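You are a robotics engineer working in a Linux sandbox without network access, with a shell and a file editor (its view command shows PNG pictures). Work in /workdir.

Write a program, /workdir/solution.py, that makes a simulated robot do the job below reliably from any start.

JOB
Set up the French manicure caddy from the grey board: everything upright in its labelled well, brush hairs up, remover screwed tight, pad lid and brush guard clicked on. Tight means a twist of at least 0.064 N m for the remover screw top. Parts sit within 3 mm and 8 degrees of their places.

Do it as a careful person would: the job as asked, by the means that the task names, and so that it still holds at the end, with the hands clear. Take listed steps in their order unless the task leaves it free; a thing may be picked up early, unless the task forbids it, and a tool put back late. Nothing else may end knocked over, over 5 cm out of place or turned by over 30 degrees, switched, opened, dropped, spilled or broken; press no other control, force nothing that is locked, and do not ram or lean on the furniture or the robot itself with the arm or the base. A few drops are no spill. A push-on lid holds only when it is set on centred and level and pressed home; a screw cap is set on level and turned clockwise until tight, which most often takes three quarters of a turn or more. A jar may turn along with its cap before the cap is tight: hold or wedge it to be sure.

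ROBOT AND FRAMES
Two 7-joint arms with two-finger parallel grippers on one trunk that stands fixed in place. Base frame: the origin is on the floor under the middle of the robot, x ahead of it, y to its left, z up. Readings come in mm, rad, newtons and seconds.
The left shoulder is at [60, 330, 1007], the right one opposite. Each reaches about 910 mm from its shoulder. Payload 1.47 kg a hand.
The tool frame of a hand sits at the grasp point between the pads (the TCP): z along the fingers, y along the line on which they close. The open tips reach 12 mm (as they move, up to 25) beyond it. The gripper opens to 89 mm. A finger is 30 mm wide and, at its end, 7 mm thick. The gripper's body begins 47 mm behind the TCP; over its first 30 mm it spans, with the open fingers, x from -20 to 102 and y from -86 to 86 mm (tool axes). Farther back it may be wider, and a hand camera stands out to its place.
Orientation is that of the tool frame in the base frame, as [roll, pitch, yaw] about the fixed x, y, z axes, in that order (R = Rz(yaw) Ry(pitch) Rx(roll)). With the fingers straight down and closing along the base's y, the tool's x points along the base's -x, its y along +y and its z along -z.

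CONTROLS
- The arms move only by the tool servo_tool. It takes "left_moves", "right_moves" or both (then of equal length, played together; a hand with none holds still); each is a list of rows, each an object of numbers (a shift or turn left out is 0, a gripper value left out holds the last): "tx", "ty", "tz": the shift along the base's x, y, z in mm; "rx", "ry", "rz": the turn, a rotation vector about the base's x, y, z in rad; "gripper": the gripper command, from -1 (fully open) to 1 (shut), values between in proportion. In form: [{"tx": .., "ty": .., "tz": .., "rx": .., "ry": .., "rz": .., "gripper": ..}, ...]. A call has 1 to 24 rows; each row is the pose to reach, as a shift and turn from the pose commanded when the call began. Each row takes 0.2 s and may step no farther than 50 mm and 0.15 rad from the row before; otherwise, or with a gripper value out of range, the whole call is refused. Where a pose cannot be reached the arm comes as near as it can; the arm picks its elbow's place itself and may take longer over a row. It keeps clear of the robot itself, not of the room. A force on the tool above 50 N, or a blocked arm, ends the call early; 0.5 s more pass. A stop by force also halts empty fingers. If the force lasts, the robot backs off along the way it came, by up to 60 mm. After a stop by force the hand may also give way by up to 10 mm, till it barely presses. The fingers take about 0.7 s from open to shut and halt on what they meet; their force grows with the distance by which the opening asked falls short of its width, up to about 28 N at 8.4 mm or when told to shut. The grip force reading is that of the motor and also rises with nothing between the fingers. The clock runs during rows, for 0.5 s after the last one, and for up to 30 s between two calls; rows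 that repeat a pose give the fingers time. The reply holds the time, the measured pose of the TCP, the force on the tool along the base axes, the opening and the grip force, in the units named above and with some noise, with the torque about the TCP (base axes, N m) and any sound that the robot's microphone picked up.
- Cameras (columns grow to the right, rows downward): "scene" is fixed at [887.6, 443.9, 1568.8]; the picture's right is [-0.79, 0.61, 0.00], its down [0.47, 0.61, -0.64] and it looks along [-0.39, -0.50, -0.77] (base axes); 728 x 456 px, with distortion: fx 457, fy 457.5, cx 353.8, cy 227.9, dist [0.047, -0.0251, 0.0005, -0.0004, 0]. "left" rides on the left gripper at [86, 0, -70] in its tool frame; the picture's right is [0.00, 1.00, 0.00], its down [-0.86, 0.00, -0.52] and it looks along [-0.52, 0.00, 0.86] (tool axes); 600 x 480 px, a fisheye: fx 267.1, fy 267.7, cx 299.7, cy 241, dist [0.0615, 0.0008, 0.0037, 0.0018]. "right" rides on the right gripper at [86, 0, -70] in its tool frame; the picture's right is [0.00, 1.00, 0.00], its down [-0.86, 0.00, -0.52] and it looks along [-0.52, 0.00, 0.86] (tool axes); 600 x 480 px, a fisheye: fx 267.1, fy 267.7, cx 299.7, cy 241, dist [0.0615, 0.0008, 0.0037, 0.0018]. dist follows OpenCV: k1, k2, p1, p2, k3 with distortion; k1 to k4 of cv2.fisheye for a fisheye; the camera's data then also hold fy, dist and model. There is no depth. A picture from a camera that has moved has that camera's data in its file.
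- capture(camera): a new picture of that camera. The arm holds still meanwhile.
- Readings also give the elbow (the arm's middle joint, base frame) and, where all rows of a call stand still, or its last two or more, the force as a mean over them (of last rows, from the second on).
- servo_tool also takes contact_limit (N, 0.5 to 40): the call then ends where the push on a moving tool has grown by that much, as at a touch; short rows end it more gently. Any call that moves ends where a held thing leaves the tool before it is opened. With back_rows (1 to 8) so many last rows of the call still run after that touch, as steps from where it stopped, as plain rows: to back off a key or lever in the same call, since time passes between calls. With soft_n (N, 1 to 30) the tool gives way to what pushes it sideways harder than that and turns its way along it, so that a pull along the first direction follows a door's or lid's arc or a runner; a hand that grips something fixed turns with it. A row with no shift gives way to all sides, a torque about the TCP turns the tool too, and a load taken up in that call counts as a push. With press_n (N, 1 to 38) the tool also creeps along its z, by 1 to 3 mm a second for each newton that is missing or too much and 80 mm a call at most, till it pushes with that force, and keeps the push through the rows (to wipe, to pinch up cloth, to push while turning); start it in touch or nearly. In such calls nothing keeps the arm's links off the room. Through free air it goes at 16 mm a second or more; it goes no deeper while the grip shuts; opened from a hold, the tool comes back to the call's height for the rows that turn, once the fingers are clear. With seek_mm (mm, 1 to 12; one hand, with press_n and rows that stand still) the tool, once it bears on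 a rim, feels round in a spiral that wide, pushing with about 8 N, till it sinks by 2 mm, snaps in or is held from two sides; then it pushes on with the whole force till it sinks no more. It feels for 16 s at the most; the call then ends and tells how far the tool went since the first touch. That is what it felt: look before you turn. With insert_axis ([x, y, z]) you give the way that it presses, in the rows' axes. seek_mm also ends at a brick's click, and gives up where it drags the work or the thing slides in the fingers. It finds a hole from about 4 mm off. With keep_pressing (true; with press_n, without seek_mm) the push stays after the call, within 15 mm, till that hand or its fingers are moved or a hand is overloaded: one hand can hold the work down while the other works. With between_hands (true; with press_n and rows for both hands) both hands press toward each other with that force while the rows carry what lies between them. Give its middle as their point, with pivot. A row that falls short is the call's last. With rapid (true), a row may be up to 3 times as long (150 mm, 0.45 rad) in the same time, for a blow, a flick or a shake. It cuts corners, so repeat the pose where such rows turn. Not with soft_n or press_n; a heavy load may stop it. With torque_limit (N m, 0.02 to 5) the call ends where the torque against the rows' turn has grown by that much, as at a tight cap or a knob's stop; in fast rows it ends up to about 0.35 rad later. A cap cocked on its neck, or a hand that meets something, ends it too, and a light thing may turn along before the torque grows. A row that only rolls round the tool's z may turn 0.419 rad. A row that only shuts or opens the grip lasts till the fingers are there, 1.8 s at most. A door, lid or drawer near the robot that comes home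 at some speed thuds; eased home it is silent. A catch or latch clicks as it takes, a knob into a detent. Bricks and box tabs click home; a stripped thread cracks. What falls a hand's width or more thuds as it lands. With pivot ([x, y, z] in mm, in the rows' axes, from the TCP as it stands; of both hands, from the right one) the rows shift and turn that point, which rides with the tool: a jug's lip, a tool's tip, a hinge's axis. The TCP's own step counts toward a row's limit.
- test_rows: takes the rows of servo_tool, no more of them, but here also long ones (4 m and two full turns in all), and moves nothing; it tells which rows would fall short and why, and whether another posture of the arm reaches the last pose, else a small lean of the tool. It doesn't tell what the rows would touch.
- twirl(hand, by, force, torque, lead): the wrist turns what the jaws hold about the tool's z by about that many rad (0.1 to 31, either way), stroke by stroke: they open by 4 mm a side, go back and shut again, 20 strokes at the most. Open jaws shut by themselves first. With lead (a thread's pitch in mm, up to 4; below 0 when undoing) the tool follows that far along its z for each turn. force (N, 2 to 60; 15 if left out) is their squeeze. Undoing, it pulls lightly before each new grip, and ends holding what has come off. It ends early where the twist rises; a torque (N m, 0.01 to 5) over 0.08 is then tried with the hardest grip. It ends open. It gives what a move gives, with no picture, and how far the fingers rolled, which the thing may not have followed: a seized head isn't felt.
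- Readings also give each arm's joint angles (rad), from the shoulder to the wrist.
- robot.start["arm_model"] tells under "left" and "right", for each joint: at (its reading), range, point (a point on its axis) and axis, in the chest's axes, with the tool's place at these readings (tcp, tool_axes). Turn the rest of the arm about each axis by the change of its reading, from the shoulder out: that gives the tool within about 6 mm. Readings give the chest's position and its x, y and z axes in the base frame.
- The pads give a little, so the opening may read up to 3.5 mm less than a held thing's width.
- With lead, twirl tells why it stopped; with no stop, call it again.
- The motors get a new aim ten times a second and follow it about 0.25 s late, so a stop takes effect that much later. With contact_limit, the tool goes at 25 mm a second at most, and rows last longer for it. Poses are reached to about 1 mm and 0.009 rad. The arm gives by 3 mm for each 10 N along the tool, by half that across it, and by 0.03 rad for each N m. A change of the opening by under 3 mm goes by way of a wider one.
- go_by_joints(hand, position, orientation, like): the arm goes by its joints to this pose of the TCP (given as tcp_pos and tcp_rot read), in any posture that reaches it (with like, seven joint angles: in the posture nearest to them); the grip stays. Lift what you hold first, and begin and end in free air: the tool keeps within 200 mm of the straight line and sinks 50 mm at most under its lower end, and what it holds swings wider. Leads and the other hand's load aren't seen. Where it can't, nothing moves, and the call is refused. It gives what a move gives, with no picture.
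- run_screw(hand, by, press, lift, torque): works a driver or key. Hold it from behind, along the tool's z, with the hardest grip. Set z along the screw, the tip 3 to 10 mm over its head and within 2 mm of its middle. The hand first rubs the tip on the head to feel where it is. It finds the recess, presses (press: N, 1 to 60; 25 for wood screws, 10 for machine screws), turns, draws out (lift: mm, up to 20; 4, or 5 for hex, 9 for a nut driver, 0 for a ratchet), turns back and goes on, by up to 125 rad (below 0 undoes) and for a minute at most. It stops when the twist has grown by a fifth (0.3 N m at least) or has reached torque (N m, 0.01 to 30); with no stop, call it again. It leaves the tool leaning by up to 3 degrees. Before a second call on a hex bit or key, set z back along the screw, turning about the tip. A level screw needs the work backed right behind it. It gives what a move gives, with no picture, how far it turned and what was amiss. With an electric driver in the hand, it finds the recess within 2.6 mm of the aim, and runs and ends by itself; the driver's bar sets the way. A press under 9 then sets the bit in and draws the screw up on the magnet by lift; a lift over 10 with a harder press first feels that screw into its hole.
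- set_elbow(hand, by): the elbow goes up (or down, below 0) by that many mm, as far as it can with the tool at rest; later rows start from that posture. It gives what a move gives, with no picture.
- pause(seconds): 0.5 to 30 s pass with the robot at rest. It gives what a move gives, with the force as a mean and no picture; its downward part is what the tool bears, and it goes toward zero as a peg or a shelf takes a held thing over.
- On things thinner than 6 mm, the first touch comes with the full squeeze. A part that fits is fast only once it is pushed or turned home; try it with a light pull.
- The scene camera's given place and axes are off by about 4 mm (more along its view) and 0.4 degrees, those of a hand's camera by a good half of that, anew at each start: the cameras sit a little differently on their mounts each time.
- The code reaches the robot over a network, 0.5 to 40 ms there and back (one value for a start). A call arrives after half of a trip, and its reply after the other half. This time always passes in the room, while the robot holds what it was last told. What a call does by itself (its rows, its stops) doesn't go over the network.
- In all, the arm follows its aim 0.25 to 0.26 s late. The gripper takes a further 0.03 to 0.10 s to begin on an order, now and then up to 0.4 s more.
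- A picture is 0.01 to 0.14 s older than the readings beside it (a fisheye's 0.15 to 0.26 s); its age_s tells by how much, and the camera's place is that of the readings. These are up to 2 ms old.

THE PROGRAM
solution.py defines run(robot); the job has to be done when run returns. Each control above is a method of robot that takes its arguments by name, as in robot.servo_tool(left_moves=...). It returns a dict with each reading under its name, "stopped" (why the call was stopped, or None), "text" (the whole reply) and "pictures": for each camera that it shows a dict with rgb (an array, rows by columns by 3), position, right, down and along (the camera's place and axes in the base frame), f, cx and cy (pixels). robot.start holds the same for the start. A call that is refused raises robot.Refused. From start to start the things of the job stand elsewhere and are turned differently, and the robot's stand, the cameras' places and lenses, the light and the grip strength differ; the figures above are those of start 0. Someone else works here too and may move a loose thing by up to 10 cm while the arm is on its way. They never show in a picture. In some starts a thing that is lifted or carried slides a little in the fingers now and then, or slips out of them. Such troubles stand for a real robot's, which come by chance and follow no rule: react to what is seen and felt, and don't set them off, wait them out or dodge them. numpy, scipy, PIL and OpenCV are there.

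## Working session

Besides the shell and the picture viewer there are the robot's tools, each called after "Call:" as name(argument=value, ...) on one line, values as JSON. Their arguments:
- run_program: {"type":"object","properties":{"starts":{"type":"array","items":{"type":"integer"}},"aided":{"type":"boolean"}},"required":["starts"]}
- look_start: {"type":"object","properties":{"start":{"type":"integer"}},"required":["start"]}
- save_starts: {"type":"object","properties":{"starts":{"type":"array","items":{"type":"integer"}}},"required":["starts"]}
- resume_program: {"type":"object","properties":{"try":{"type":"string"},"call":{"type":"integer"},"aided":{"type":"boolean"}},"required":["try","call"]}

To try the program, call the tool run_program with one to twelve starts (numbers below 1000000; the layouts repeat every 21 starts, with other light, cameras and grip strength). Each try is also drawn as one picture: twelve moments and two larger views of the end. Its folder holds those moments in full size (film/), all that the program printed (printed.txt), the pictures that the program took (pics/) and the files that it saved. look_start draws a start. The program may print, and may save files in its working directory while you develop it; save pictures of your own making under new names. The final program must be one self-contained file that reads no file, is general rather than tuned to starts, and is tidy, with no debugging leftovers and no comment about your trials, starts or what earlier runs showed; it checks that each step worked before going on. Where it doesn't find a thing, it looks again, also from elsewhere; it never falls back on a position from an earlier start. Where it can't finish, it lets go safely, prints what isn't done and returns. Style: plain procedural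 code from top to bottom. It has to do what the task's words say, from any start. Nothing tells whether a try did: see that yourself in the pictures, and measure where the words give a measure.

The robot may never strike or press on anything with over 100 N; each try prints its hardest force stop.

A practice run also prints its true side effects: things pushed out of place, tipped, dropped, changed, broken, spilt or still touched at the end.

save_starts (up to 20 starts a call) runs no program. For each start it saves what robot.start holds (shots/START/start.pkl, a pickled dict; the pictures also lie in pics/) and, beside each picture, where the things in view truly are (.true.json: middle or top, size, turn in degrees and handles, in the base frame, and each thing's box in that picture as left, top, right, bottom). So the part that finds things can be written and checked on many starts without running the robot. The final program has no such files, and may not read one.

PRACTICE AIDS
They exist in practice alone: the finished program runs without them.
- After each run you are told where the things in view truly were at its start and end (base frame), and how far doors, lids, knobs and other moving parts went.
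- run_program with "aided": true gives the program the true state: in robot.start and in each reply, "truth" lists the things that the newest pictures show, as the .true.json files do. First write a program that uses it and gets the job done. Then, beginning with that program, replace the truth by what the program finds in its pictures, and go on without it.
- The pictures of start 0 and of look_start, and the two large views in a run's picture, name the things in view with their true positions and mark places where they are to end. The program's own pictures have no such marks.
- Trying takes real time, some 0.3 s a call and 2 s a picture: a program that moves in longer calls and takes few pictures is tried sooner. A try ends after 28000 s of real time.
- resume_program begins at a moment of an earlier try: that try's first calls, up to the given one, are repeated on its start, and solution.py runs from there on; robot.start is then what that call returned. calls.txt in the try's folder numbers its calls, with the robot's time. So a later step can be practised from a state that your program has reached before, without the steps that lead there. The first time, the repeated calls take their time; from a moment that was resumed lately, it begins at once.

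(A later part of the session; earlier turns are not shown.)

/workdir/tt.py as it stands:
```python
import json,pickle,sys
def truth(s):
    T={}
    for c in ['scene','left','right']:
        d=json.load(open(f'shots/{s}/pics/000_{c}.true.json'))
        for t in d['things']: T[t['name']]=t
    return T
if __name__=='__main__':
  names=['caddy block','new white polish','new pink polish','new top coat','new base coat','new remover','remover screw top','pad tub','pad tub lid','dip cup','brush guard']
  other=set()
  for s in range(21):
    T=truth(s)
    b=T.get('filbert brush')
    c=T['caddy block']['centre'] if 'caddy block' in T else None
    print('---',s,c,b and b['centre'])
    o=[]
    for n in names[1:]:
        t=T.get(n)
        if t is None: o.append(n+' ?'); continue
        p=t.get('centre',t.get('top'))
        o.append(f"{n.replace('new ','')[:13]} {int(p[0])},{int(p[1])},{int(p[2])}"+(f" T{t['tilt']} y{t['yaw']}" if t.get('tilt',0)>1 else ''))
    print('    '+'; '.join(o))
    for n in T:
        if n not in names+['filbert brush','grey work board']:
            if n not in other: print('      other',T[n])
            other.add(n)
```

```bash
cd /workdir; python3 tt.py
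```

```text
--- 0 [647.0, -100.0, 781.0] [519.0, 95.0, 781.0]
    white polish 690,203,800; pink polish 596,78,800; top coat 606,250,794; base coat 686,280,794; remover 641,-278,815; remover screw 548,-226,775; pad tub 660,-432,790 T10 y-23.0; pad tub lid 498,-35,778; dip cup 543,275,773; brush guard 551,89,789
--- 1 [547.0, 100.0, 781.0] [420.0, 295.0, 781.0]
    white polish 463,343,800; pink polish 526,462,794; top coat 381,162,800; base coat 521,282,800; remover 505,-121,815; remover screw 382,91,775; pad tub 388,-94,792; pad tub lid 548,-298,772; dip cup 467,416,779; brush guard 493,-65,789
--- 2 [547.0, 50.0, 781.0] [419.0, 245.0, 781.0]
    white polish 512,313,800; pink polish 546,435,794; top coat 517,432,774 T90 y4.0; base coat 404,111,800; remover 541,-132,815; remover screw 514,-303,769; pad tub 427,-301,786; pad tub lid 407,41,779; dip cup 594,232,779; brush guard 584,318,789
--- 3 [547.0, -50.0, 781.0] [420.0, 145.0, 781.0]
    white polish 451,339,794; pink polish 540,136,800; top coat 401,-6,800; base coat 365,-149,794; remover 395,-296,815; remover screw 421,-171,775; pad tub 551,-249,792; pad tub lid 582,-337,778; dip cup 387,-76,779; brush guard 388,95,789
      other {'name': 'practice nail with the black peg', 'centre': [695.0, 131.0, 784.0], 'size': [25.0, 25.0, 40.0], 'yaw': -85.0, 'tilt': 0, 'foot_top_z': [764.0, 804.0], 'box': [494, 287, 514, 311]}
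      other {'name': 'practice nail with the gold peg', 'centre': [695.0, 87.0, 784.0], 'size': [25.0, 25.0, 40.0], 'yaw': -85.0, 'tilt': 0, 'foot_top_z': [764.0, 804.0], 'box': [479, 288, 498, 312]}
      other {'name': 'practice nail with the white peg', 'centre': [695.0, 175.0, 784.0], 'size': [25.0, 25.0, 40.0], 'yaw': -90.0, 'tilt': 0, 'foot_top_z': [764.0, 804.0], 'box': [509, 285, 529, 309]}
--- 4 [697.0, 100.0, 781.0] [569.0, 295.0, 781.0]
    white polish 640,297,800; pink polish 546,127,800; top coat 712,337,800; base coat 661,450,794; remover 668,-108,815; remover screw 720,-208,775; pad tub 593,-169,792; pad tub lid 651,-287,772; dip cup 519,277,776 T17 y-142.0; brush guard 649,-197,789
--- 5 None [570.0, 245.0, 781.0]
    white polish 655,428,774 T90 y178.0; pink polish 614,270,800; top coat 733,303,800; base coat 536,254,800; remover 589,-190,815; remover screw 523,122,773 T20 y-171.0; pad tub 554,-314,786; pad tub lid 573,-105,778; dip cup 522,14,777 T23 y-26.0; brush guard 607,188,789
--- 6 [597.0, 0.0, 781.0] [470.0, 195.0, 781.0]
    white polish 571,401,794; pink polish 546,375,774 T90 y3.0; top coat 600,217,800; base coat 547,223,800; remover 440,-122,815; remover screw 626,-180,775; pad tub 629,-277,792; pad tub lid 613,-395,772; dip cup 423,144,777 T27 y-11.0; brush guard 502,168,789
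      other {'name': 'clean-up brush', 'centre': [742.0, -94.0, 764.0], 'size': [166.0, 8.0, 7.0], 'yaw': 58.0, 'tilt': 2, 'foot_top_z': [758.0, 770.0], 'box': [314, 307, 382, 343]}
--- 7 [647.0, 100.0, 781.0] [519.0, 295.0, 781.0]
    white polish 648,306,800; pink polish 565,467,774 T90 y38.0; top coat 592,505,794; base coat 503,146,800; remover 673,-121,815; remover screw 501,-22,775; pad tub 631,-205,792; pad tub lid 513,-163,778; dip cup 466,258,773; brush guard 690,-192,789
--- 8 [497.0, 100.0, 781.0] [370.0, 295.0, 781.0]
    white polish 331,295,800; pink polish 547,379,800; top coat 389,417,800; base coat 532,467,794; remover 542,-301,781 T90 y2.0; remover screw 318,229,772 T15 y96.0; pad tub 410,-241,789 T8 y-4.0; pad tub lid 366,-156,778; dip cup 382,-85,779; brush guard 423,285,789
      other {'name': 'practice nail with the blue peg', 'centre': [645.0, 369.0, 784.0], 'size': [25.0, 25.0, 40.0], 'yaw': -93.0, 'tilt': 0, 'foot_top_z': [764.0, 804.0], 'box': [485, 274, 503, 294]}
      other {'name': 'practice nail with the green peg', 'centre': [645.0, 413.0, 784.0], 'size': [25.0, 25.0, 40.0], 'yaw': -97.0, 'tilt': 0, 'foot_top_z': [764.0, 804.0], 'box': [499, 273, 517, 293]}
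--- 9 [547.0, 50.0, 781.0] [419.0, 245.0, 781.0]
    white polish 590,424,774 T90 y139.0; pink polish 554,446,794; top coat 441,119,800; base coat 576,323,800; remover 411,-63,815; remover screw 462,-132,775; pad tub 556,-144,792; pad tub lid 416,-253,778; dip cup 367,212,776 T16 y92.0; brush guard 510,231,789
--- 10 [497.0, 100.0, 781.0] [369.0, 295.0, 781.0]
    white polish 379,451,794; pink polish 515,493,794; top coat 434,346,800; base coat 535,316,800; remover 487,-93,815; remover screw 342,22,775; pad tub 339,-61,792; pad tub lid 468,-290,772; dip cup 332,71,779; brush guard 400,178,789
      other {'name': 'cotton pad', 'centre': [688.0, 62.0, 761.0], 'corners': [[715.0, 54.0, 761.0], [695.0, 90.0, 761.0], [659.0, 69.0, 761.0], [680.0, 34.0, 761.0]], 'top_z': 761.0, 'own_corners': [[667.0, 82.0, 761.0], [667.0, 41.0, 761.0], [708.0, 41.0, 761.0], [708.0, 82.0, 761.0]], 'lies_open': 1.0, 'box': [321, 283, 356, 308]}
      other {'name': 'clean-up brush bristles', 'centre': [689.0, 80.0, 766.0], 'moves': 'turns', 'axis': [-0.85, 0.53, 0.0], 'pivot': [686.0, 76.0, 766.0], 'now': 0.0, 'shut_open': [-65.0, 65.0]}
--- 11 [647.0, -100.0, 781.0] [519.0, 95.0, 781.0]
    white polish 515,-23,800; pink polish 580,144,800; top coat 558,213,800; base coat 654,269,794; remover 642,-344,815; remover screw 510,-127,775; pad tub 650,-428,791 T12 y124.0; pad tub lid 503,-389,778; dip cup 605,-284,779; brush guard 457,-136,783
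--- 12 [647.0, 0.0, 781.0] [519.0, 195.0, 781.0]
    white polish 662,250,800; pink polish 581,242,800; top coat 674,317,800; base coat 587,365,794; remover 611,-387,809; remover screw 627,187,775; pad tub 571,-305,792; pad tub lid 520,67,778; dip cup 473,-14,777 T24 y-150.0; brush guard 459,118,783
--- 13 [597.0, 50.0, 781.0] [470.0, 245.0, 781.0]
    white polish 631,431,775 T90 y-1.0; pink polish 517,444,794; top coat 548,273,800; base coat 443,-16,800; remover 439,-164,815; remover screw 439,104,775; pad tub 586,-249,792; pad tub lid 457,-235,778; dip cup 424,271,777 T26 y-89.0; brush guard 577,-106,789
      other {'name': 'emery board', 'centre': [702.0, -380.0, 766.0], 'size': [174.0, 19.0, 4.0], 'yaw': -89.0, 'tilt': 0, 'foot_top_z': [764.0, 768.0], 'box': [197, 317, 253, 328]}
--- 14 None [519.0, 145.0, 781.0]
    white polish 696,225,800; pink polish 640,318,794; top coat 540,309,794; base coat 566,210,800; remover 514,-347,815; remover screw 490,-28,775; pad tub 634,-258,792; pad tub lid 540,-240,778; dip cup 472,-191,776 T21 y-33.0; brush guard 542,-13,789
--- 15 [597.0, 50.0, 781.0] [470.0, 245.0, 781.0]
    white polish 629,409,794; pink polish 632,293,800; top coat 572,251,800; base coat 569,411,794; remover 608,-226,815; remover screw 493,-50,775; pad tub 599,-354,786; pad tub lid 466,-132,778; dip cup 452,140,779; brush guard 542,-134,789
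      other {'name': 'buffer block', 'centre': [758.0, -335.0, 776.0], 'size': [92.0, 25.0, 25.0], 'yaw': -88.0, 'tilt': 0, 'foot_top_z': [764.0, 789.0], 'box': [216, 326, 268, 348]}
--- 16 [547.0, 50.0, 781.0] [420.0, 245.0, 781.0]
    white polish 449,433,794; pink polish 467,303,800; top coat 480,232,800; base coat 545,434,774 T90 y173.0; remover 459,-157,815; remover screw 398,-70,775; pad tub 558,-329,786; pad tub lid 412,-334,772; dip cup 366,221,773; brush guard 359,-133,783
--- 17 None [520.0, 245.0, 781.0]
    white polish 671,270,800; pink polish 524,93,800; top coat 532,-66,800; base coat 533,434,794; remover 687,-215,815; remover screw 498,38,775; pad tub 602,-316,786; pad tub lid 540,-140,778; dip cup 466,-98,773; brush guard 529,-337,783
      other {'name': 'tool tray', 'centre': [810.0, -380.0, 767.0], 'size': [210.0, 160.0, 14.0], 'yaw': -90.0, 'tilt': 0, 'foot_top_z': [760.0, 774.0], 'box': [187, 255, 323, 332]}
      other {'name': 'dotting tool', 'centre': [837.0, -393.0, 767.0], 'size': [130.0, 7.0, 7.0], 'yaw': -91.0, 'tilt': 0, 'foot_top_z': [764.0, 771.0], 'box': [216, 305, 289, 311]}
--- 18 [547.0, -100.0, 781.0] [419.0, 95.0, 781.0]
    white polish 571,86,800; pink polish 365,63,794; top coat 462,279,774 T90 y-1.0; base coat 509,127,800; remover 439,-381,815; remover screw 388,-95,775; pad tub 422,-495,786; pad tub lid 418,-304,778; dip cup 519,278,773; brush guard 414,-206,789
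--- 19 [497.0, 0.0, 781.0] [370.0, 195.0, 781.0]
    white polish 384,312,800; pink polish 456,368,794; top coat 458,287,800; base coat 516,257,800; remover 520,-179,815; remover screw 351,-248,775; pad tub 517,-341,789 T8 y-176.0; pad tub lid 361,-134,778; dip cup 320,200,776 T19 y-171.0; brush guard 308,102,783
--- 20 [597.0, 100.0, 781.0] [469.0, 295.0, 781.0]
    white polish 418,475,775 T90 y-8.0; pink polish 606,319,800; top coat 642,414,800; base coat 522,306,800; remover 633,-169,815; remover screw 591,-272,769; pad tub 469,-228,791 T12 y-138.0; pad tub lid 524,-87,778; dip cup 470,77,779; brush guard 461,-117,789
```

```bash
cd /workdir; sed -i 's/range(21)/range(int(sys.argv[1]),int(sys.argv[2]))/' tt.py; python3 tt.py 21 30 | cut -c1-330; python3 -c "
import cv2,numpy as np
for k in range(0,21,4):
    ims=[cv2.imread(f'shots/{s}/pics/000_scene.png') for s in range(k,k+4)]
    cv2.imwrite(f'pics/m{k}.png',np.vstack([np.hstack(ims[:2]),np.hstack(ims[2:])]))
print([cv2.imread(f'shots/{s}/pics/000_scene.png').shape for s in range(40)])
"
```

```text
--- 21 [647.0, -100.0, 781.0] [519.0, 95.0, 781.0]
    white polish 690,203,800; pink polish 596,78,800; top coat 606,250,794; base coat 686,280,794; remover 641,-278,815; remover screw 548,-226,775; pad tub 660,-432,790 T10 y-23.0; pad tub lid 498,-35,778; dip cup 543,275,773; brush guard 551,89,789
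      other {'name': 'electric nail file switch', 'centre': [775.0, 465.0, 785.0], 'handles': [[778.0, 465.0, 789.0]], 'moves': 'turns', 'axis': [0.0, 1.0, 0.0], 'pivot': [775.0, 465.0, 783.0], 'now': -12.0, 'shut_open': [-12.0, 12.0], 'box': [547, 294, 552, 300]}
      other {'name': 'electric nail file', 'centre': [775.0, 434.0, 771.0], 'size': [122.0, 22.0, 22.0], 'yaw': -90.0, 'tilt': 0, 'foot_top_z': [760.0, 782.0], 'box': [524, 289, 555, 302]}
--- 22 [547.0, 100.0, 781.0] [420.0, 295.0, 781.0]
    white polish 463,343,800; pink polish 526,462,794; top coat 381,162,800; base coat 521,282,800; remover 505,-121,815; remover screw 382,91,775; pad tub 388,-94,792; pad tub lid 548,-298,772; dip cup 467,416,779; brush guard 493,-65,789
      other {'name': 'emery board', 'centre': [677.0, -333.0, 766.0], 'size': [174.0, 19.0, 4.0], 'yaw': -91.0, 'tilt': 0, 'foot_top_z': [764.0, 768.0], 'box': [152, 297, 247, 312]}
      other {'name': 'buffer block', 'centre': [708.0, -285.0, 776.0], 'size': [92.0, 25.0, 25.0], 'yaw': -88.0, 'tilt': 0, 'foot_top_z': [764.0, 789.0], 'box': [196, 311, 252, 334]}
--- 23 [547.0, 50.0, 781.0] [420.0, 245.0, 781.0]
    white polish 512,313,800; pink polish 546,435,794; top coat 517,432,774 T90 y4.0; base coat 404,111,800; remover 541,-132,815; remover screw 514,-303,769; pad tub 427,-301,786; pad tub lid 407,41,779; dip cup 594,232,779; brush guard 584,318,789
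--- 24 [547.0, -50.0, 781.0] [420.0, 145.0, 781.0]
    white polish 451,339,794; pink polish 540,136,800; top coat 401,-6,800; base coat 365,-149,794; remover 395,-296,815; remover screw 421,-171,775; pad tub 551,-249,792; pad tub lid 582,-337,778; dip cup 387,-76,779; brush guard 388,95,789
      other {'name': 'practice nail with the gold peg', 'centre': [695.0, 87.0, 784.0], 'size': [25.0, 25.0, 40.0], 'yaw': -85.0, 'tilt': 0, 'foot_top_z': [764.0, 804.0], 'box': [446, 301, 464, 323]}
      other {'name': 'practice nail with the black peg', 'centre': [695.0, 131.0, 784.0], 'size': [25.0, 25.0, 40.0], 'yaw': -85.0, 'tilt': 0, 'foot_top_z': [764.0, 804.0], 'box': [463, 300, 481, 322]}
      other {'name': 'clean-up brush', 'centre': [692.0, -144.0, 764.0], 'size': [166.0, 8.0, 7.0], 'yaw': 58.0, 'tilt': 2, 'foot_top_z': [758.0, 770.0], 'box': [314, 293, 382, 328]}
--- 25 [697.0, 100.0, 781.0] [570.0, 295.0, 781.0]
    white polish 640,297,800; pink polish 546,127,800; top coat 712,337,800; base coat 661,450,794; remover 668,-108,815; remover screw 720,-208,775; pad tub 593,-169,792; pad tub lid 651,-287,772; dip cup 519,277,776 T17 y-142.0; brush guard 649,-197,789
--- 26 [697.0, 50.0, 781.0] [569.0, 245.0, 781.0]
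    white polish 655,428,774 T90 y178.0; pink polish 614,270,800; top coat 733,303,800; base coat 536,254,800; remover 589,-190,815; remover screw 522,122,773 T20 y-171.0; pad tub 554,-314,786; pad tub lid 573,-105,778; dip cup 522,14,777 T23 y-26.0; brush guard 607,188,789
--- 27 [597.0, 0.0, 781.0] [470.0, 195.0, 781.0]
    white polish 571,401,794; pink polish 546,375,774 T90 y3.0; top coat 600,217,800; base coat 547,223,800; remover 440,-122,815; remover screw 626,-180,775; pad tub 629,-277,792; pad tub lid 613,-395,772; dip cup 423,144,777 T27 y-11.0; brush guard 502,168,789
      other {'name': 'practice nail with the white peg', 'centre': [745.0, 225.0, 784.0], 'size': [25.0, 25.0, 40.0], 'yaw': -90.0, 'tilt': 0, 'foot_top_z': [764.0, 804.0], 'box': [475, 318, 496, 344]}
--- 28 [647.0, 100.0, 781.0] [520.0, 295.0, 781.0]
    white polish 648,306,800; pink polish 565,467,774 T90 y38.0; top coat 592,505,794; base coat 503,146,800; remover 673,-121,815; remover screw 501,-22,775; pad tub 631,-205,792; pad tub lid 513,-163,778; dip cup 466,258,773; brush guard 690,-192,789
--- 29 [497.0, 100.0, 781.0] [370.0, 295.0, 781.0]
    white polish 331,295,800; pink polish 547,379,800; top coat 389,417,800; base coat 532,467,794; remover 542,-301,781 T90 y2.0; remover screw 318,229,772 T15 y96.0; pad tub 410,-241,789 T8 y-4.0; pad tub lid 366,-156,778; dip cup 382,-85,779; brush guard 423,285,789
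      other {'name': 'practice nail with the blue peg', 'centre': [645.0, 369.0, 784.0], 'size': [25.0, 25.0, 40.0], 'yaw': -93.0, 'tilt': 0, 'foot_top_z': [764.0, 804.0], 'box': [486, 273, 504, 294]}
      other {'name': 'practice nail with the green peg', 'centre': [645.0, 413.0, 784.0], 'size': [25.0, 25.0, 40.0], 'yaw': -97.0, 'tilt': 0, 'foot_top_z': [764.0, 804.0], 'box': [500, 273, 518, 293]}
[(456, 728, 3), (456, 728, 3), (456, 728, 3), (456, 728, 3), (456, 728, 3), (456, 728, 3), (456, 728, 3), (456, 728, 3), (456, 728, 3), (456, 728, 3), (456, 728, 3), (456, 728, 3), (456, 728, 3), (456, 728, 3), (456, 728, 3), (456, 728, 3), (456, 728, 3), (456, 728, 3), (456, 728, 3), (456, 728, 3), (456, 728, 3), (456, 728, 3), (456, 728, 3), (456, 728, 3), (456, 728, 3), (456, 728, 3), (456, 728, 3), (456, 728, 3), (456, 728, 3), (456, 728, 3), (456, 728, 3), (456, 728, 3), (456, 728, 3), (456, 728, 3), (456, 728, 3), (456, 728, 3), (456, 728, 3), (456, 728, 3), (456, 728, 3), (456, 728, 3)]
```

View /workdir/pics/m0.png

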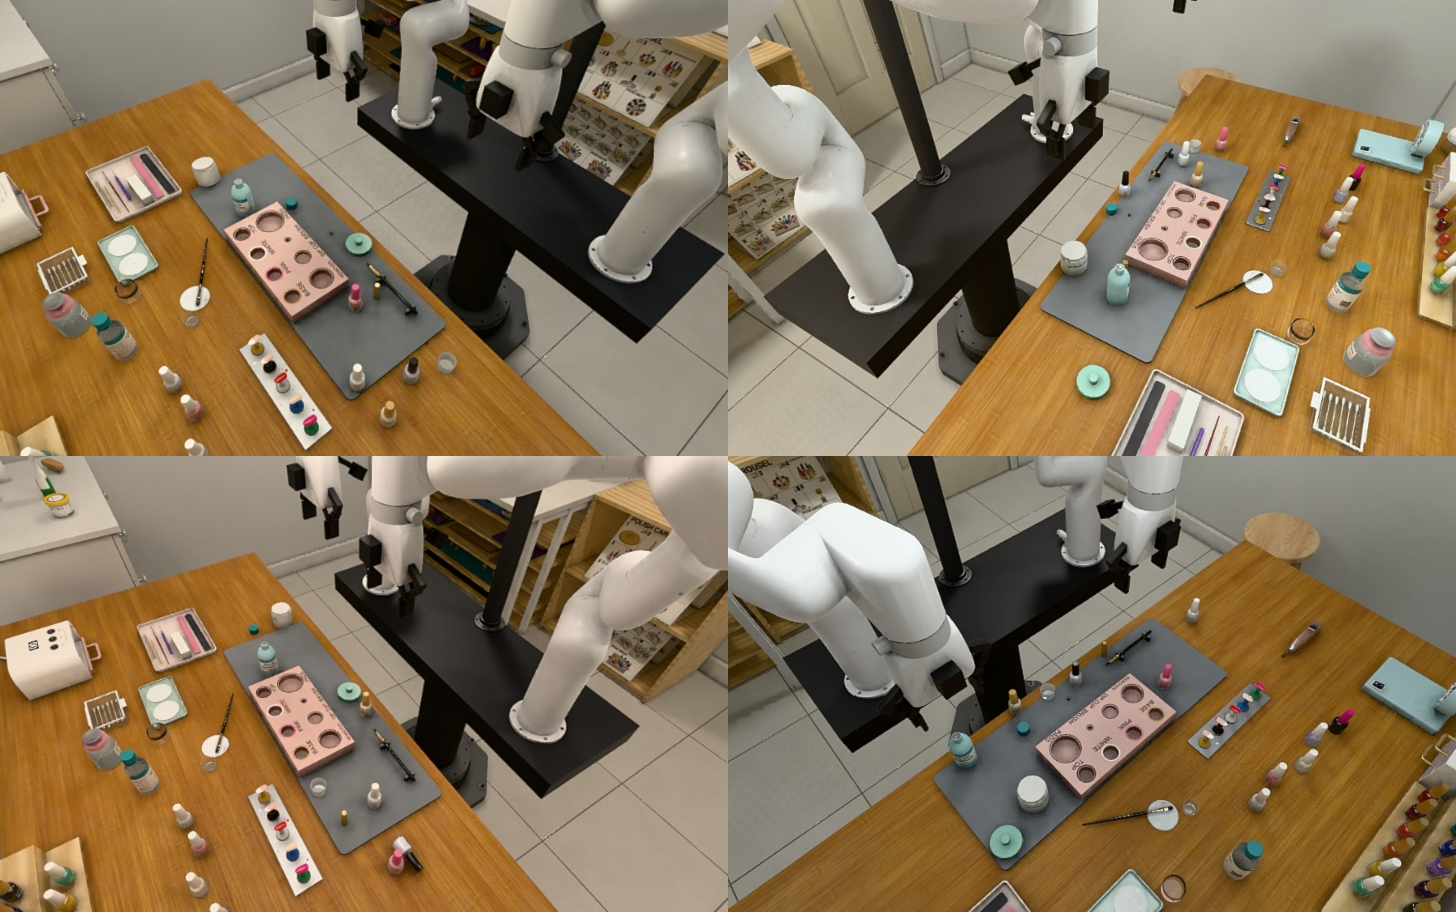

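```bash
cd /workdir; cat > solution.py <<'E'
import numpy as np, os, sys
from scipy.spatial.transform import Rotation as Rot
def R_of(rpy): return Rot.from_euler('xyz',rpy).as_matrix()
def run(robot):
    print(os.getcwd(), os.listdir('.'), sys.version, os.path.exists('/workdir/tt.py'), os.cpu_count())
    print([a for a in dir(robot) if not a.startswith('_')])
    S={'r':robot.start}
    print(robot.start.keys())
    def move(hand,p,R,grip=None):
        r=S['r']
        p0=np.array(r[hand+'_tcp_pos']); R0=R_of(r[hand+'_tcp_rot'])
        d=np.array(p)-p0; w=Rot.from_matrix(R@R0.T).as_rotvec()
        n=int(max(np.ceil(np.linalg.norm(d)/45),np.ceil(np.linalg.norm(w)/0.14),1))
        rows=[dict(zip(['tx','ty','tz','rx','ry','rz'],map(float,np.r_[d,w]*(i+1)/n))) for i in range(n)]
        S['r']=robot.servo_tool(**{hand+'_moves':rows})
        print(hand,np.round(p),S['r'][hand+'_tcp_pos'],S['r']['stopped'],list(S['r'].get('pictures',{}).keys()))
        return S['r']
    down=R_of([np.pi,0,np.pi])
    tilt=Rot.from_rotvec([0,0.545,0]).as_matrix()@down
    def look(hand,c,R):
        p=np.array(c)-R@np.array([86,0,-70.])
        move(hand,p,R)
        r=robot.capture(camera=hand)
        return r
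    r=look('right',[620,-100,1000],tilt); print(r['text']); print(r.keys())
    look('right',[640,-100,960],tilt)
    look('right',[600,-300,1000],tilt)
    look('right',[500,-280,950],down)
    look('right',[420,-40,900],down)
    move('right',[400,-300,1000],down)
    look('left',[520,100,950],tilt)
    look('left',[450,100,920],down)
    look('left',[600,240,950],tilt)
    look('left',[500,240,930],down)
    print(S['r']['text'])
    print(robot.start['truth'][:2])
E
```

```text
(no output)
```

Call:
run_program(starts=[0], aided=true)

```text
start 0: the program ran to its end; ended at 19 s after 19 calls; force stops 0; side effects: none; picture: runs/004_start0/film.png
truly, at the start (base frame, mm): new white polish middle [690.0, 203.0, 800.0], turned -123.0 degrees; new top coat middle [606.0, 250.0, 794.0], turned -9.0 degrees; new base coat middle [686.0, 280.0, 794.0], turned -71.0 degrees; new pink polish middle [596.0, 78.0, 800.0], turned -43.0 degrees; new remover middle [641.0, -278.0, 815.0], turned 103.0 degrees; dip cup middle [543.0, 275.0, 773.0], turned 31.0 degrees; pad tub middle [660.0, -432.0, 790.0], turned -23.0 degrees; filbert brush middle [519.0, 95.0, 781.0], turned 2.0 degrees; remover screw top middle [548.0, -226.0, 775.0], turned -17.0 degrees; pad tub lid middle [498.0, -35.0, 778.0], turned -176.0 degrees; brush guard middle [551.0, 89.0, 789.0], turned 72.0 degrees; grey work board middle [600.0, -100.0, 771.0], turned -90.0 degrees; caddy block middle [647.0, -100.0, 781.0], turned -90.0 degrees
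truly, at the end (base frame, mm): new white polish middle [690.0, 203.0, 800.0], turned -123.0 degrees; new top coat middle [606.0, 250.0, 794.0], turned -9.0 degrees; new base coat middle [686.0, 280.0, 794.0], turned -71.0 degrees; new pink polish middle [596.0, 78.0, 800.0], turned -43.0 degrees; new remover middle [641.0, -278.0, 815.0], turned 103.0 degrees; dip cup middle [543.0, 275.0, 773.0], turned 31.0 degrees; pad tub middle [660.0, -432.0, 790.0], turned -23.0 degrees; filbert brush middle [519.0, 95.0, 781.0], turned 2.0 degrees; remover screw top middle [548.0, -226.0, 775.0], turned -17.0 degrees; pad tub lid middle [498.0, -35.0, 778.0], turned -176.0 degrees; brush guard middle [551.0, 89.0, 789.0], turned 72.0 degrees; practice nail with the green peg middle [795.0, 213.0, 784.0], turned -97.0 degrees; left table drawer middle [643.0, 330.0, 660.0], slid to 0.0 (shut 0.0, open 300.0); practice nail with the blue peg middle [795.0, 169.0, 784.0], turned -93.0 degrees; sanding bit middle [775.0, 355.0, 771.0], turned to -0.0 degrees (shut 0.0, open 360.0); practice nail with the white peg middle [795.0, 125.0, 784.0], turned -90.0 degrees
truly, parts that move: sanding bit turns from 0 (shut) to 360 (open) degrees: -0 at the start, -0 to -0 on the way, -0 at the end; left table drawer slides from 0 (shut) to 300 (open) mm: 0 at the start, 0 to 0 on the way, 0 at the end
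/workdir/runs/004_start0 ['.link', 'solution.py', 'printed.txt', 'pics'] 3.13.15 (main, Aug  5 2026, 12:25:43) [GCC 15.3.0] True 2
['Refused', 'start']
dict_keys(['stopped', 'text', 'time_s', 'left_tcp_pos', 'left_tcp_rot', 'left_force', 'left_moment', 'left_grip_width', 'left_finger_force', 'left_joint angles', 'left_elbow', 'right_tcp_pos', 'right_tcp_rot', 'right_force', 'right_moment', 'right_grip_width', 'right_finger_force', 'right_joint angles', 'right_elbow', 'chest position', 'chest axes', 'truth', 'pictures', 'arm_model'])
right [ 657. -100.  896.] [615.5, -119.9, 920.2] None []
taken
dict_keys(['stopped', 'text', 'taken', 'truth', 'pictures'])
right [ 677. -100.  856.] [615.3, -120.5, 918.3] None []
right [ 637. -300.  896.] [631.9, -263.7, 899.5] None []
right [ 586. -280.  880.] [586.2, -279.9, 880.2] None []
right [506. -40. 830.] [505.5, -40.4, 830.8] None []
right [ 400 -300 1000] [399.3, -298.9, 999.5] None []
left [557. 100. 846.] [557.6, 99.6, 844.2] None []
left [536. 100. 850.] [535.9, 98.9, 851.8] None []
left [637. 240. 846.] [635.3, 241.4, 844.1] None []
left [586. 240. 860.] [587.6, 239.1, 861.0] None []
time_s: 19.1
left_tcp_pos: [587.6, 239.1, 861.0]
left_tcp_rot: [3.142, 0.003, 3.138]
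left_force: [-0.4, -0.4, -0.2]
left_moment: [-0.03, -0.02, 0.0]
left_grip_width: 88.8
left_finger_force: 0.0
left_joint angles: [0.23, 0.333, -0.065, 1.93, 0.026, 0.876, -2.993]
left_elbow: [201.4, 301.1, 1265.7]
right_tcp_pos: [399.7, -298.8, 999.3]
right_tcp_rot: [3.14, -0.005, -3.14]
right_force: [0.7, -0.2, -0.1]
right_moment: [-0.01, 0.02, -0.01]
right_grip_width: 89.0
right_finger_force: 0.1
right_joint angles: [0.08, -0.456, 0.009, 2.382, 0.007, 1.22, -3.058]
right_elbow: [-23.0, -336.4, 1294.4]
left joints allow a turn about the tool's z of: [0.175, -6.283]
chest position: [0.0, -0.0, 1006.8]
chest axes: [[1.0, 0.0001, -0.0001], [-0.0001, 1.0, 0.0], [0.0001, 0.0, 1.0]]
[{'name': 'new white polish', 'centre': [690.0, 203.0, 800.0], 'size': [29.0, 29.0, 69.0], 'yaw': -123.0, 'tilt': 0, 'foot_top_z': [766.0, 835.0]}, {'name': 'new top coat', 'centre': [606.0, 250.0, 794.0], 'size': [29.0, 29.0, 69.0], 'yaw': -9.0, 'tilt': 0, 'foot_top_z': [760.0, 829.0]}]
```

```bash
cd /workdir; ls runs/004_start0 runs/004_start0/pics runs/004_start0/film; cat runs/004_start0/calls.txt; cat > mont.py <<'E'
import sys,cv2,numpy as np
out=sys.argv[1]; cols=int(sys.argv[2]); sc=float(sys.argv[3])
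ims=[]
for f in sys.argv[4:]:
    i=cv2.imread(f); i=cv2.resize(i,None,fx=sc,fy=sc,interpolation=cv2.INTER_CUBIC if sc>1 else cv2.INTER_AREA)
    cv2.putText(i,f.split('/')[-1][:-4],(4,14),0,0.5,(0,255,255),1); ims.append(i)
H=max(i.shape[0] for i in ims);W=max(i.shape[1] for i in ims)
ims=[np.pad(i,((0,H-i.shape[0]),(0,W-i.shape[1]),(0,0))) for i in ims]
while len(ims)%cols: ims.append(ims[0]*0)
cv2.imwrite(out,np.vstack([np.hstack(ims[k:k+cols]) for k in range(0,len(ims),cols)]))
E
python3 mont.py pics/a.png 3 1 $(ls runs/004_start0/pics/*.png | grep -v 000_)
```

```text
runs/004_start0:
calls.txt
film
film.png
pics
printed.txt
solution.py

runs/004_start0/film:
00_0s.png
01_0s.png
02_7s.png
03_7s.png
04_7s.png
05_12s.png
06_12s.png
07_18s.png
08_18s.png
09_18s.png
10_19s.png
11_19s.png

runs/004_start0/pics:
000_left.json
000_left.png
000_right.json
000_right.png
000_scene.json
000_scene.png
002_right.json
002_right.png
004_right.json
004_right.png
007_right.json
007_right.png
009_right.json
009_right.png
011_right.json
011_right.png
015_left.json
015_left.png
017_left.json
017_left.png
020_left.json
020_left.png
022_left.json
022_left.png
1 3.1 s servo_tool
2 3.2 s capture
3 4.8 s servo_tool
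4 4.8 s capture
5 6.5 s servo_tool
6 6.5 s capture
7 8.1 s servo_tool
8 8.1 s capture
9 9.8 s servo_tool
10 9.9 s capture
11 12.0 s servo_tool
12 14.3 s servo_tool
13 14.3 s capture
14 15.6 s servo_tool
15 15.6 s capture
16 17.5 s servo_tool
17 17.5 s capture
18 19.1 s servo_tool
19 19.1 s capture
```

View /workdir/pics/a.png

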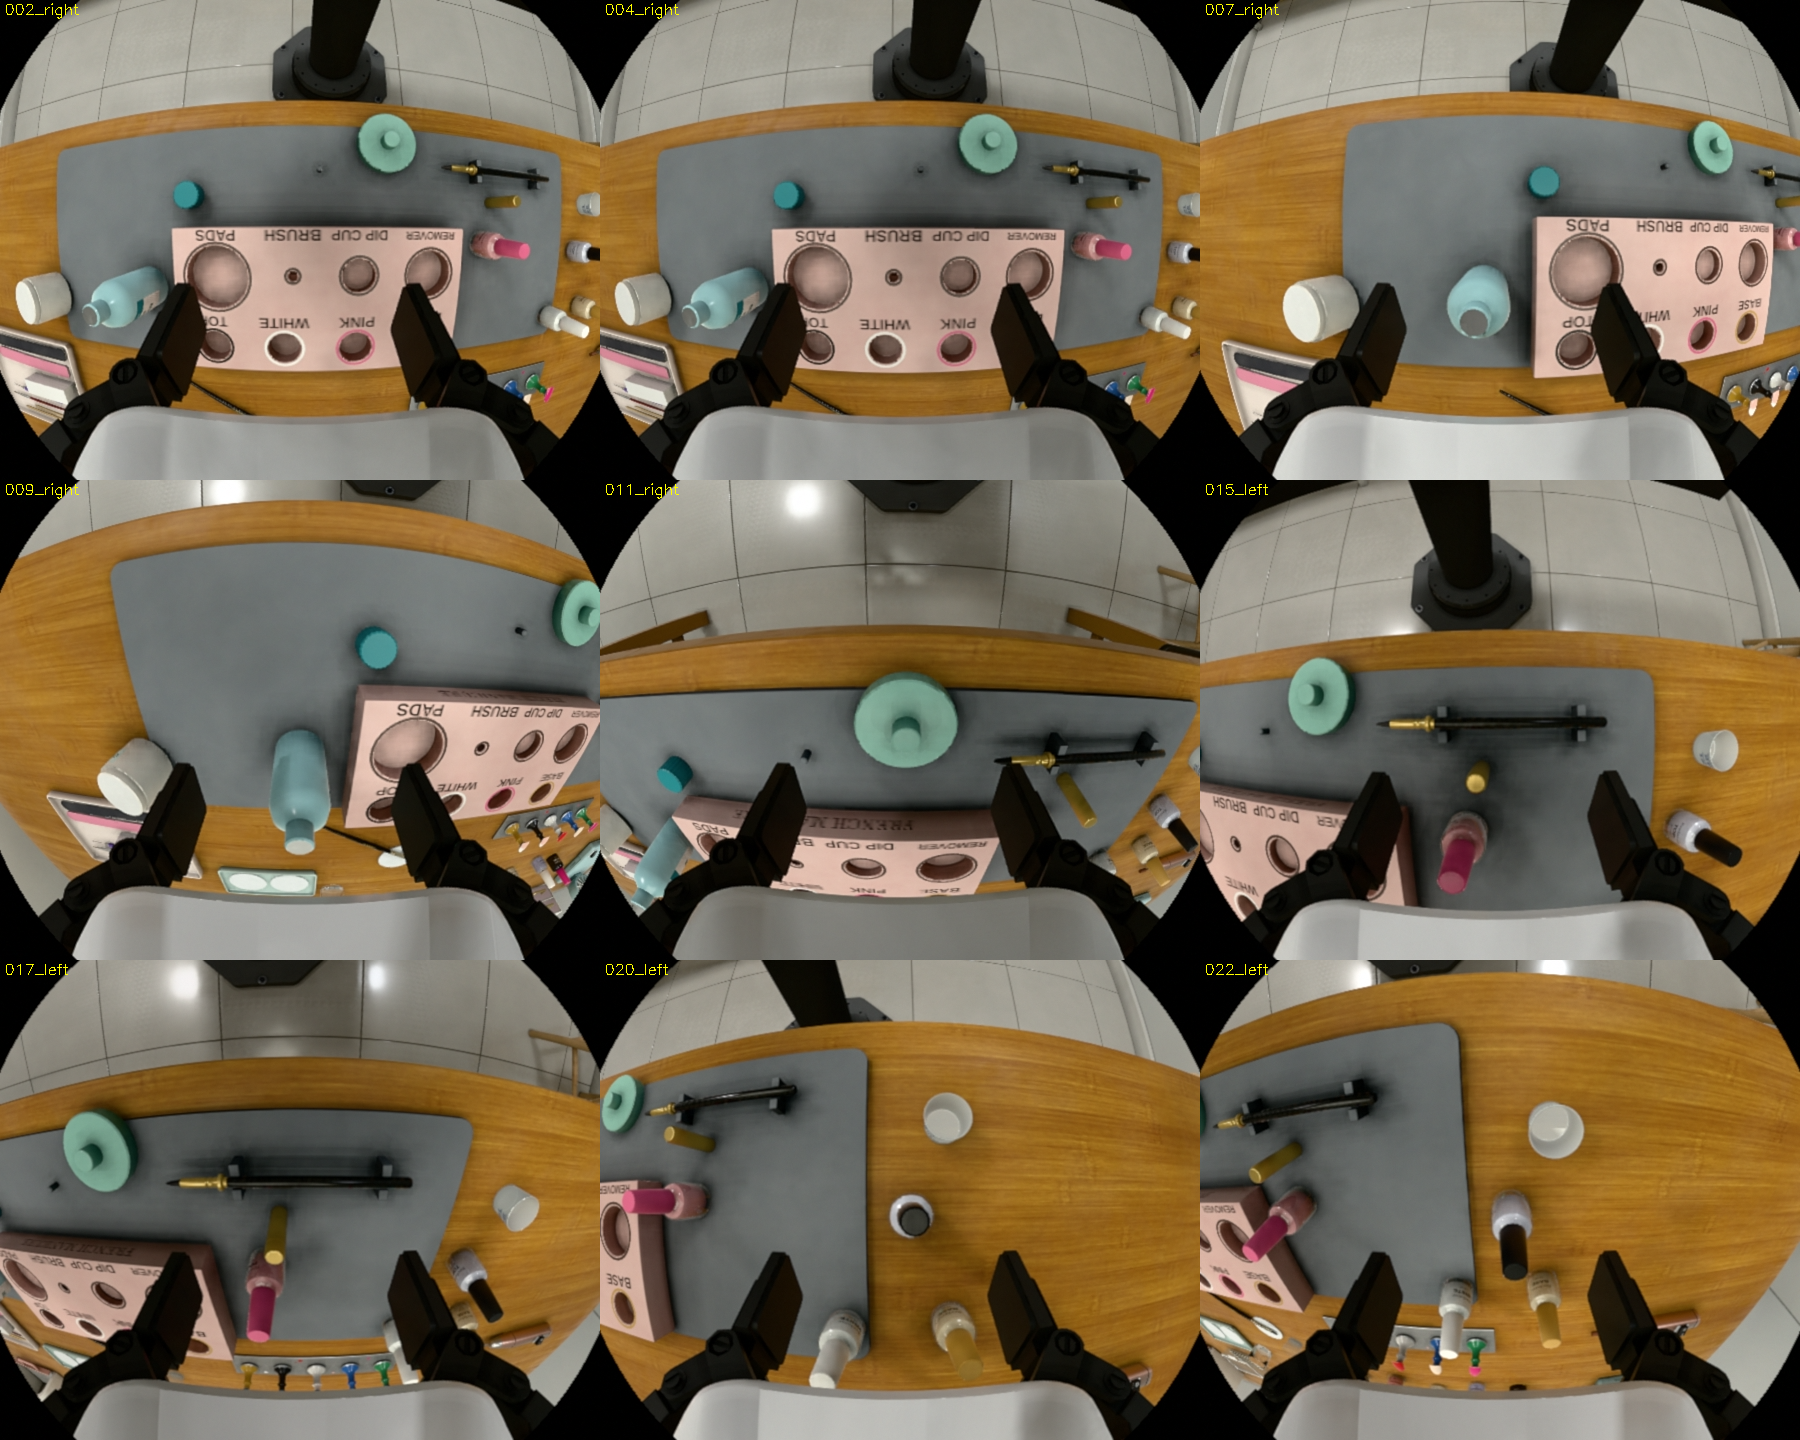

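View /workdir/runs/004_start0/film.png

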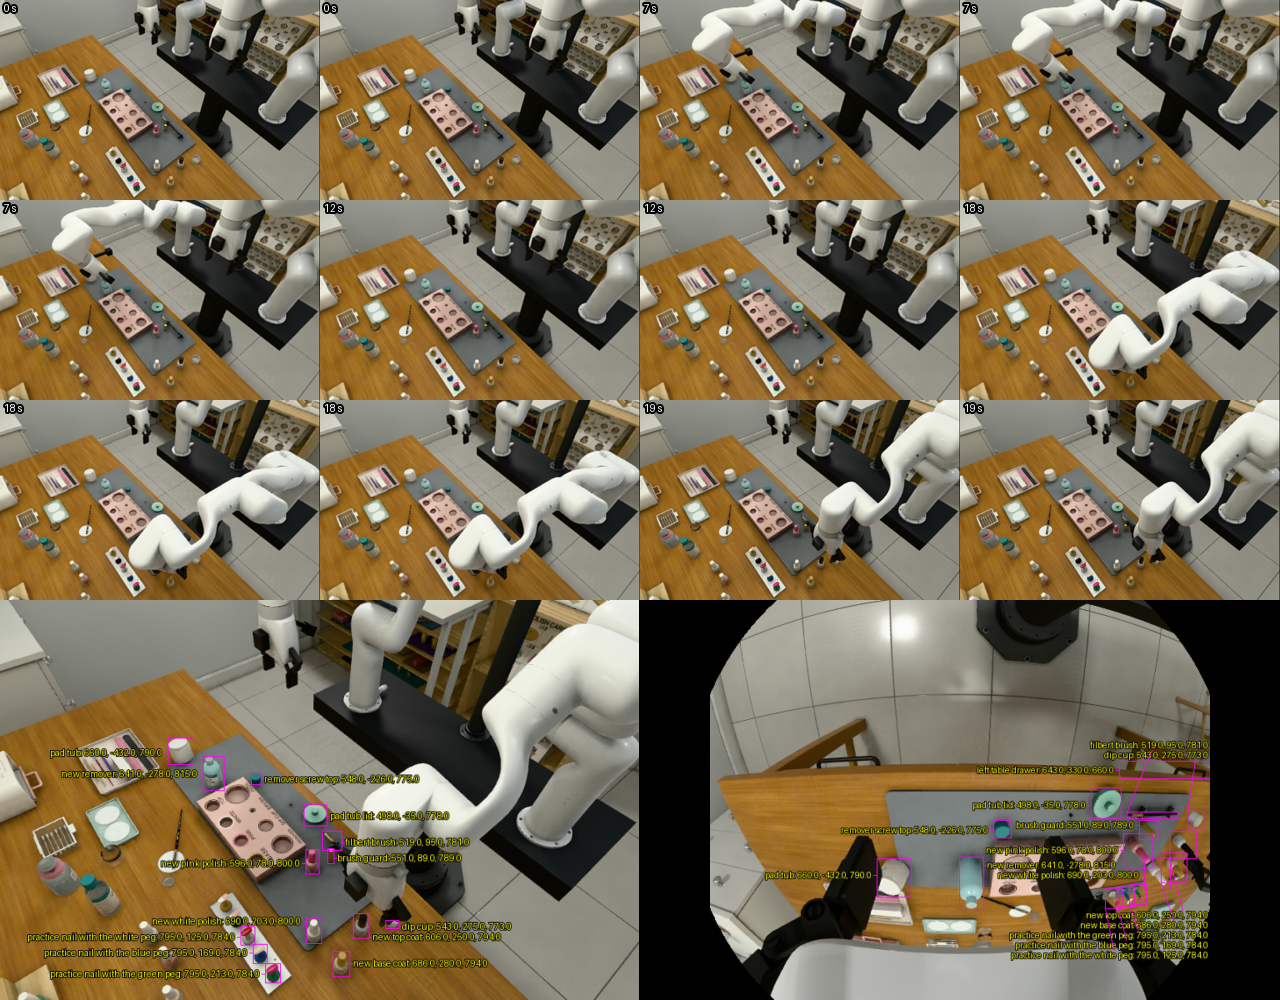

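```bash
cd /workdir; python3 -c "
import cv2,numpy as np
P='runs/004_start0/pics/'
a=cv2.imread(P+'002_right.png')[110:390,0:600]
b=cv2.imread(P+'017_left.png')[130:410,0:600]
c=cv2.imread(P+'011_right.png')[160:440,0:600]
cv2.imwrite('pics/a.png',cv2.resize(np.vstack([a,b]),None,fx=2.6,fy=2.6,interpolation=cv2.INTER_CUBIC))
"
```

```text
(no output)
```

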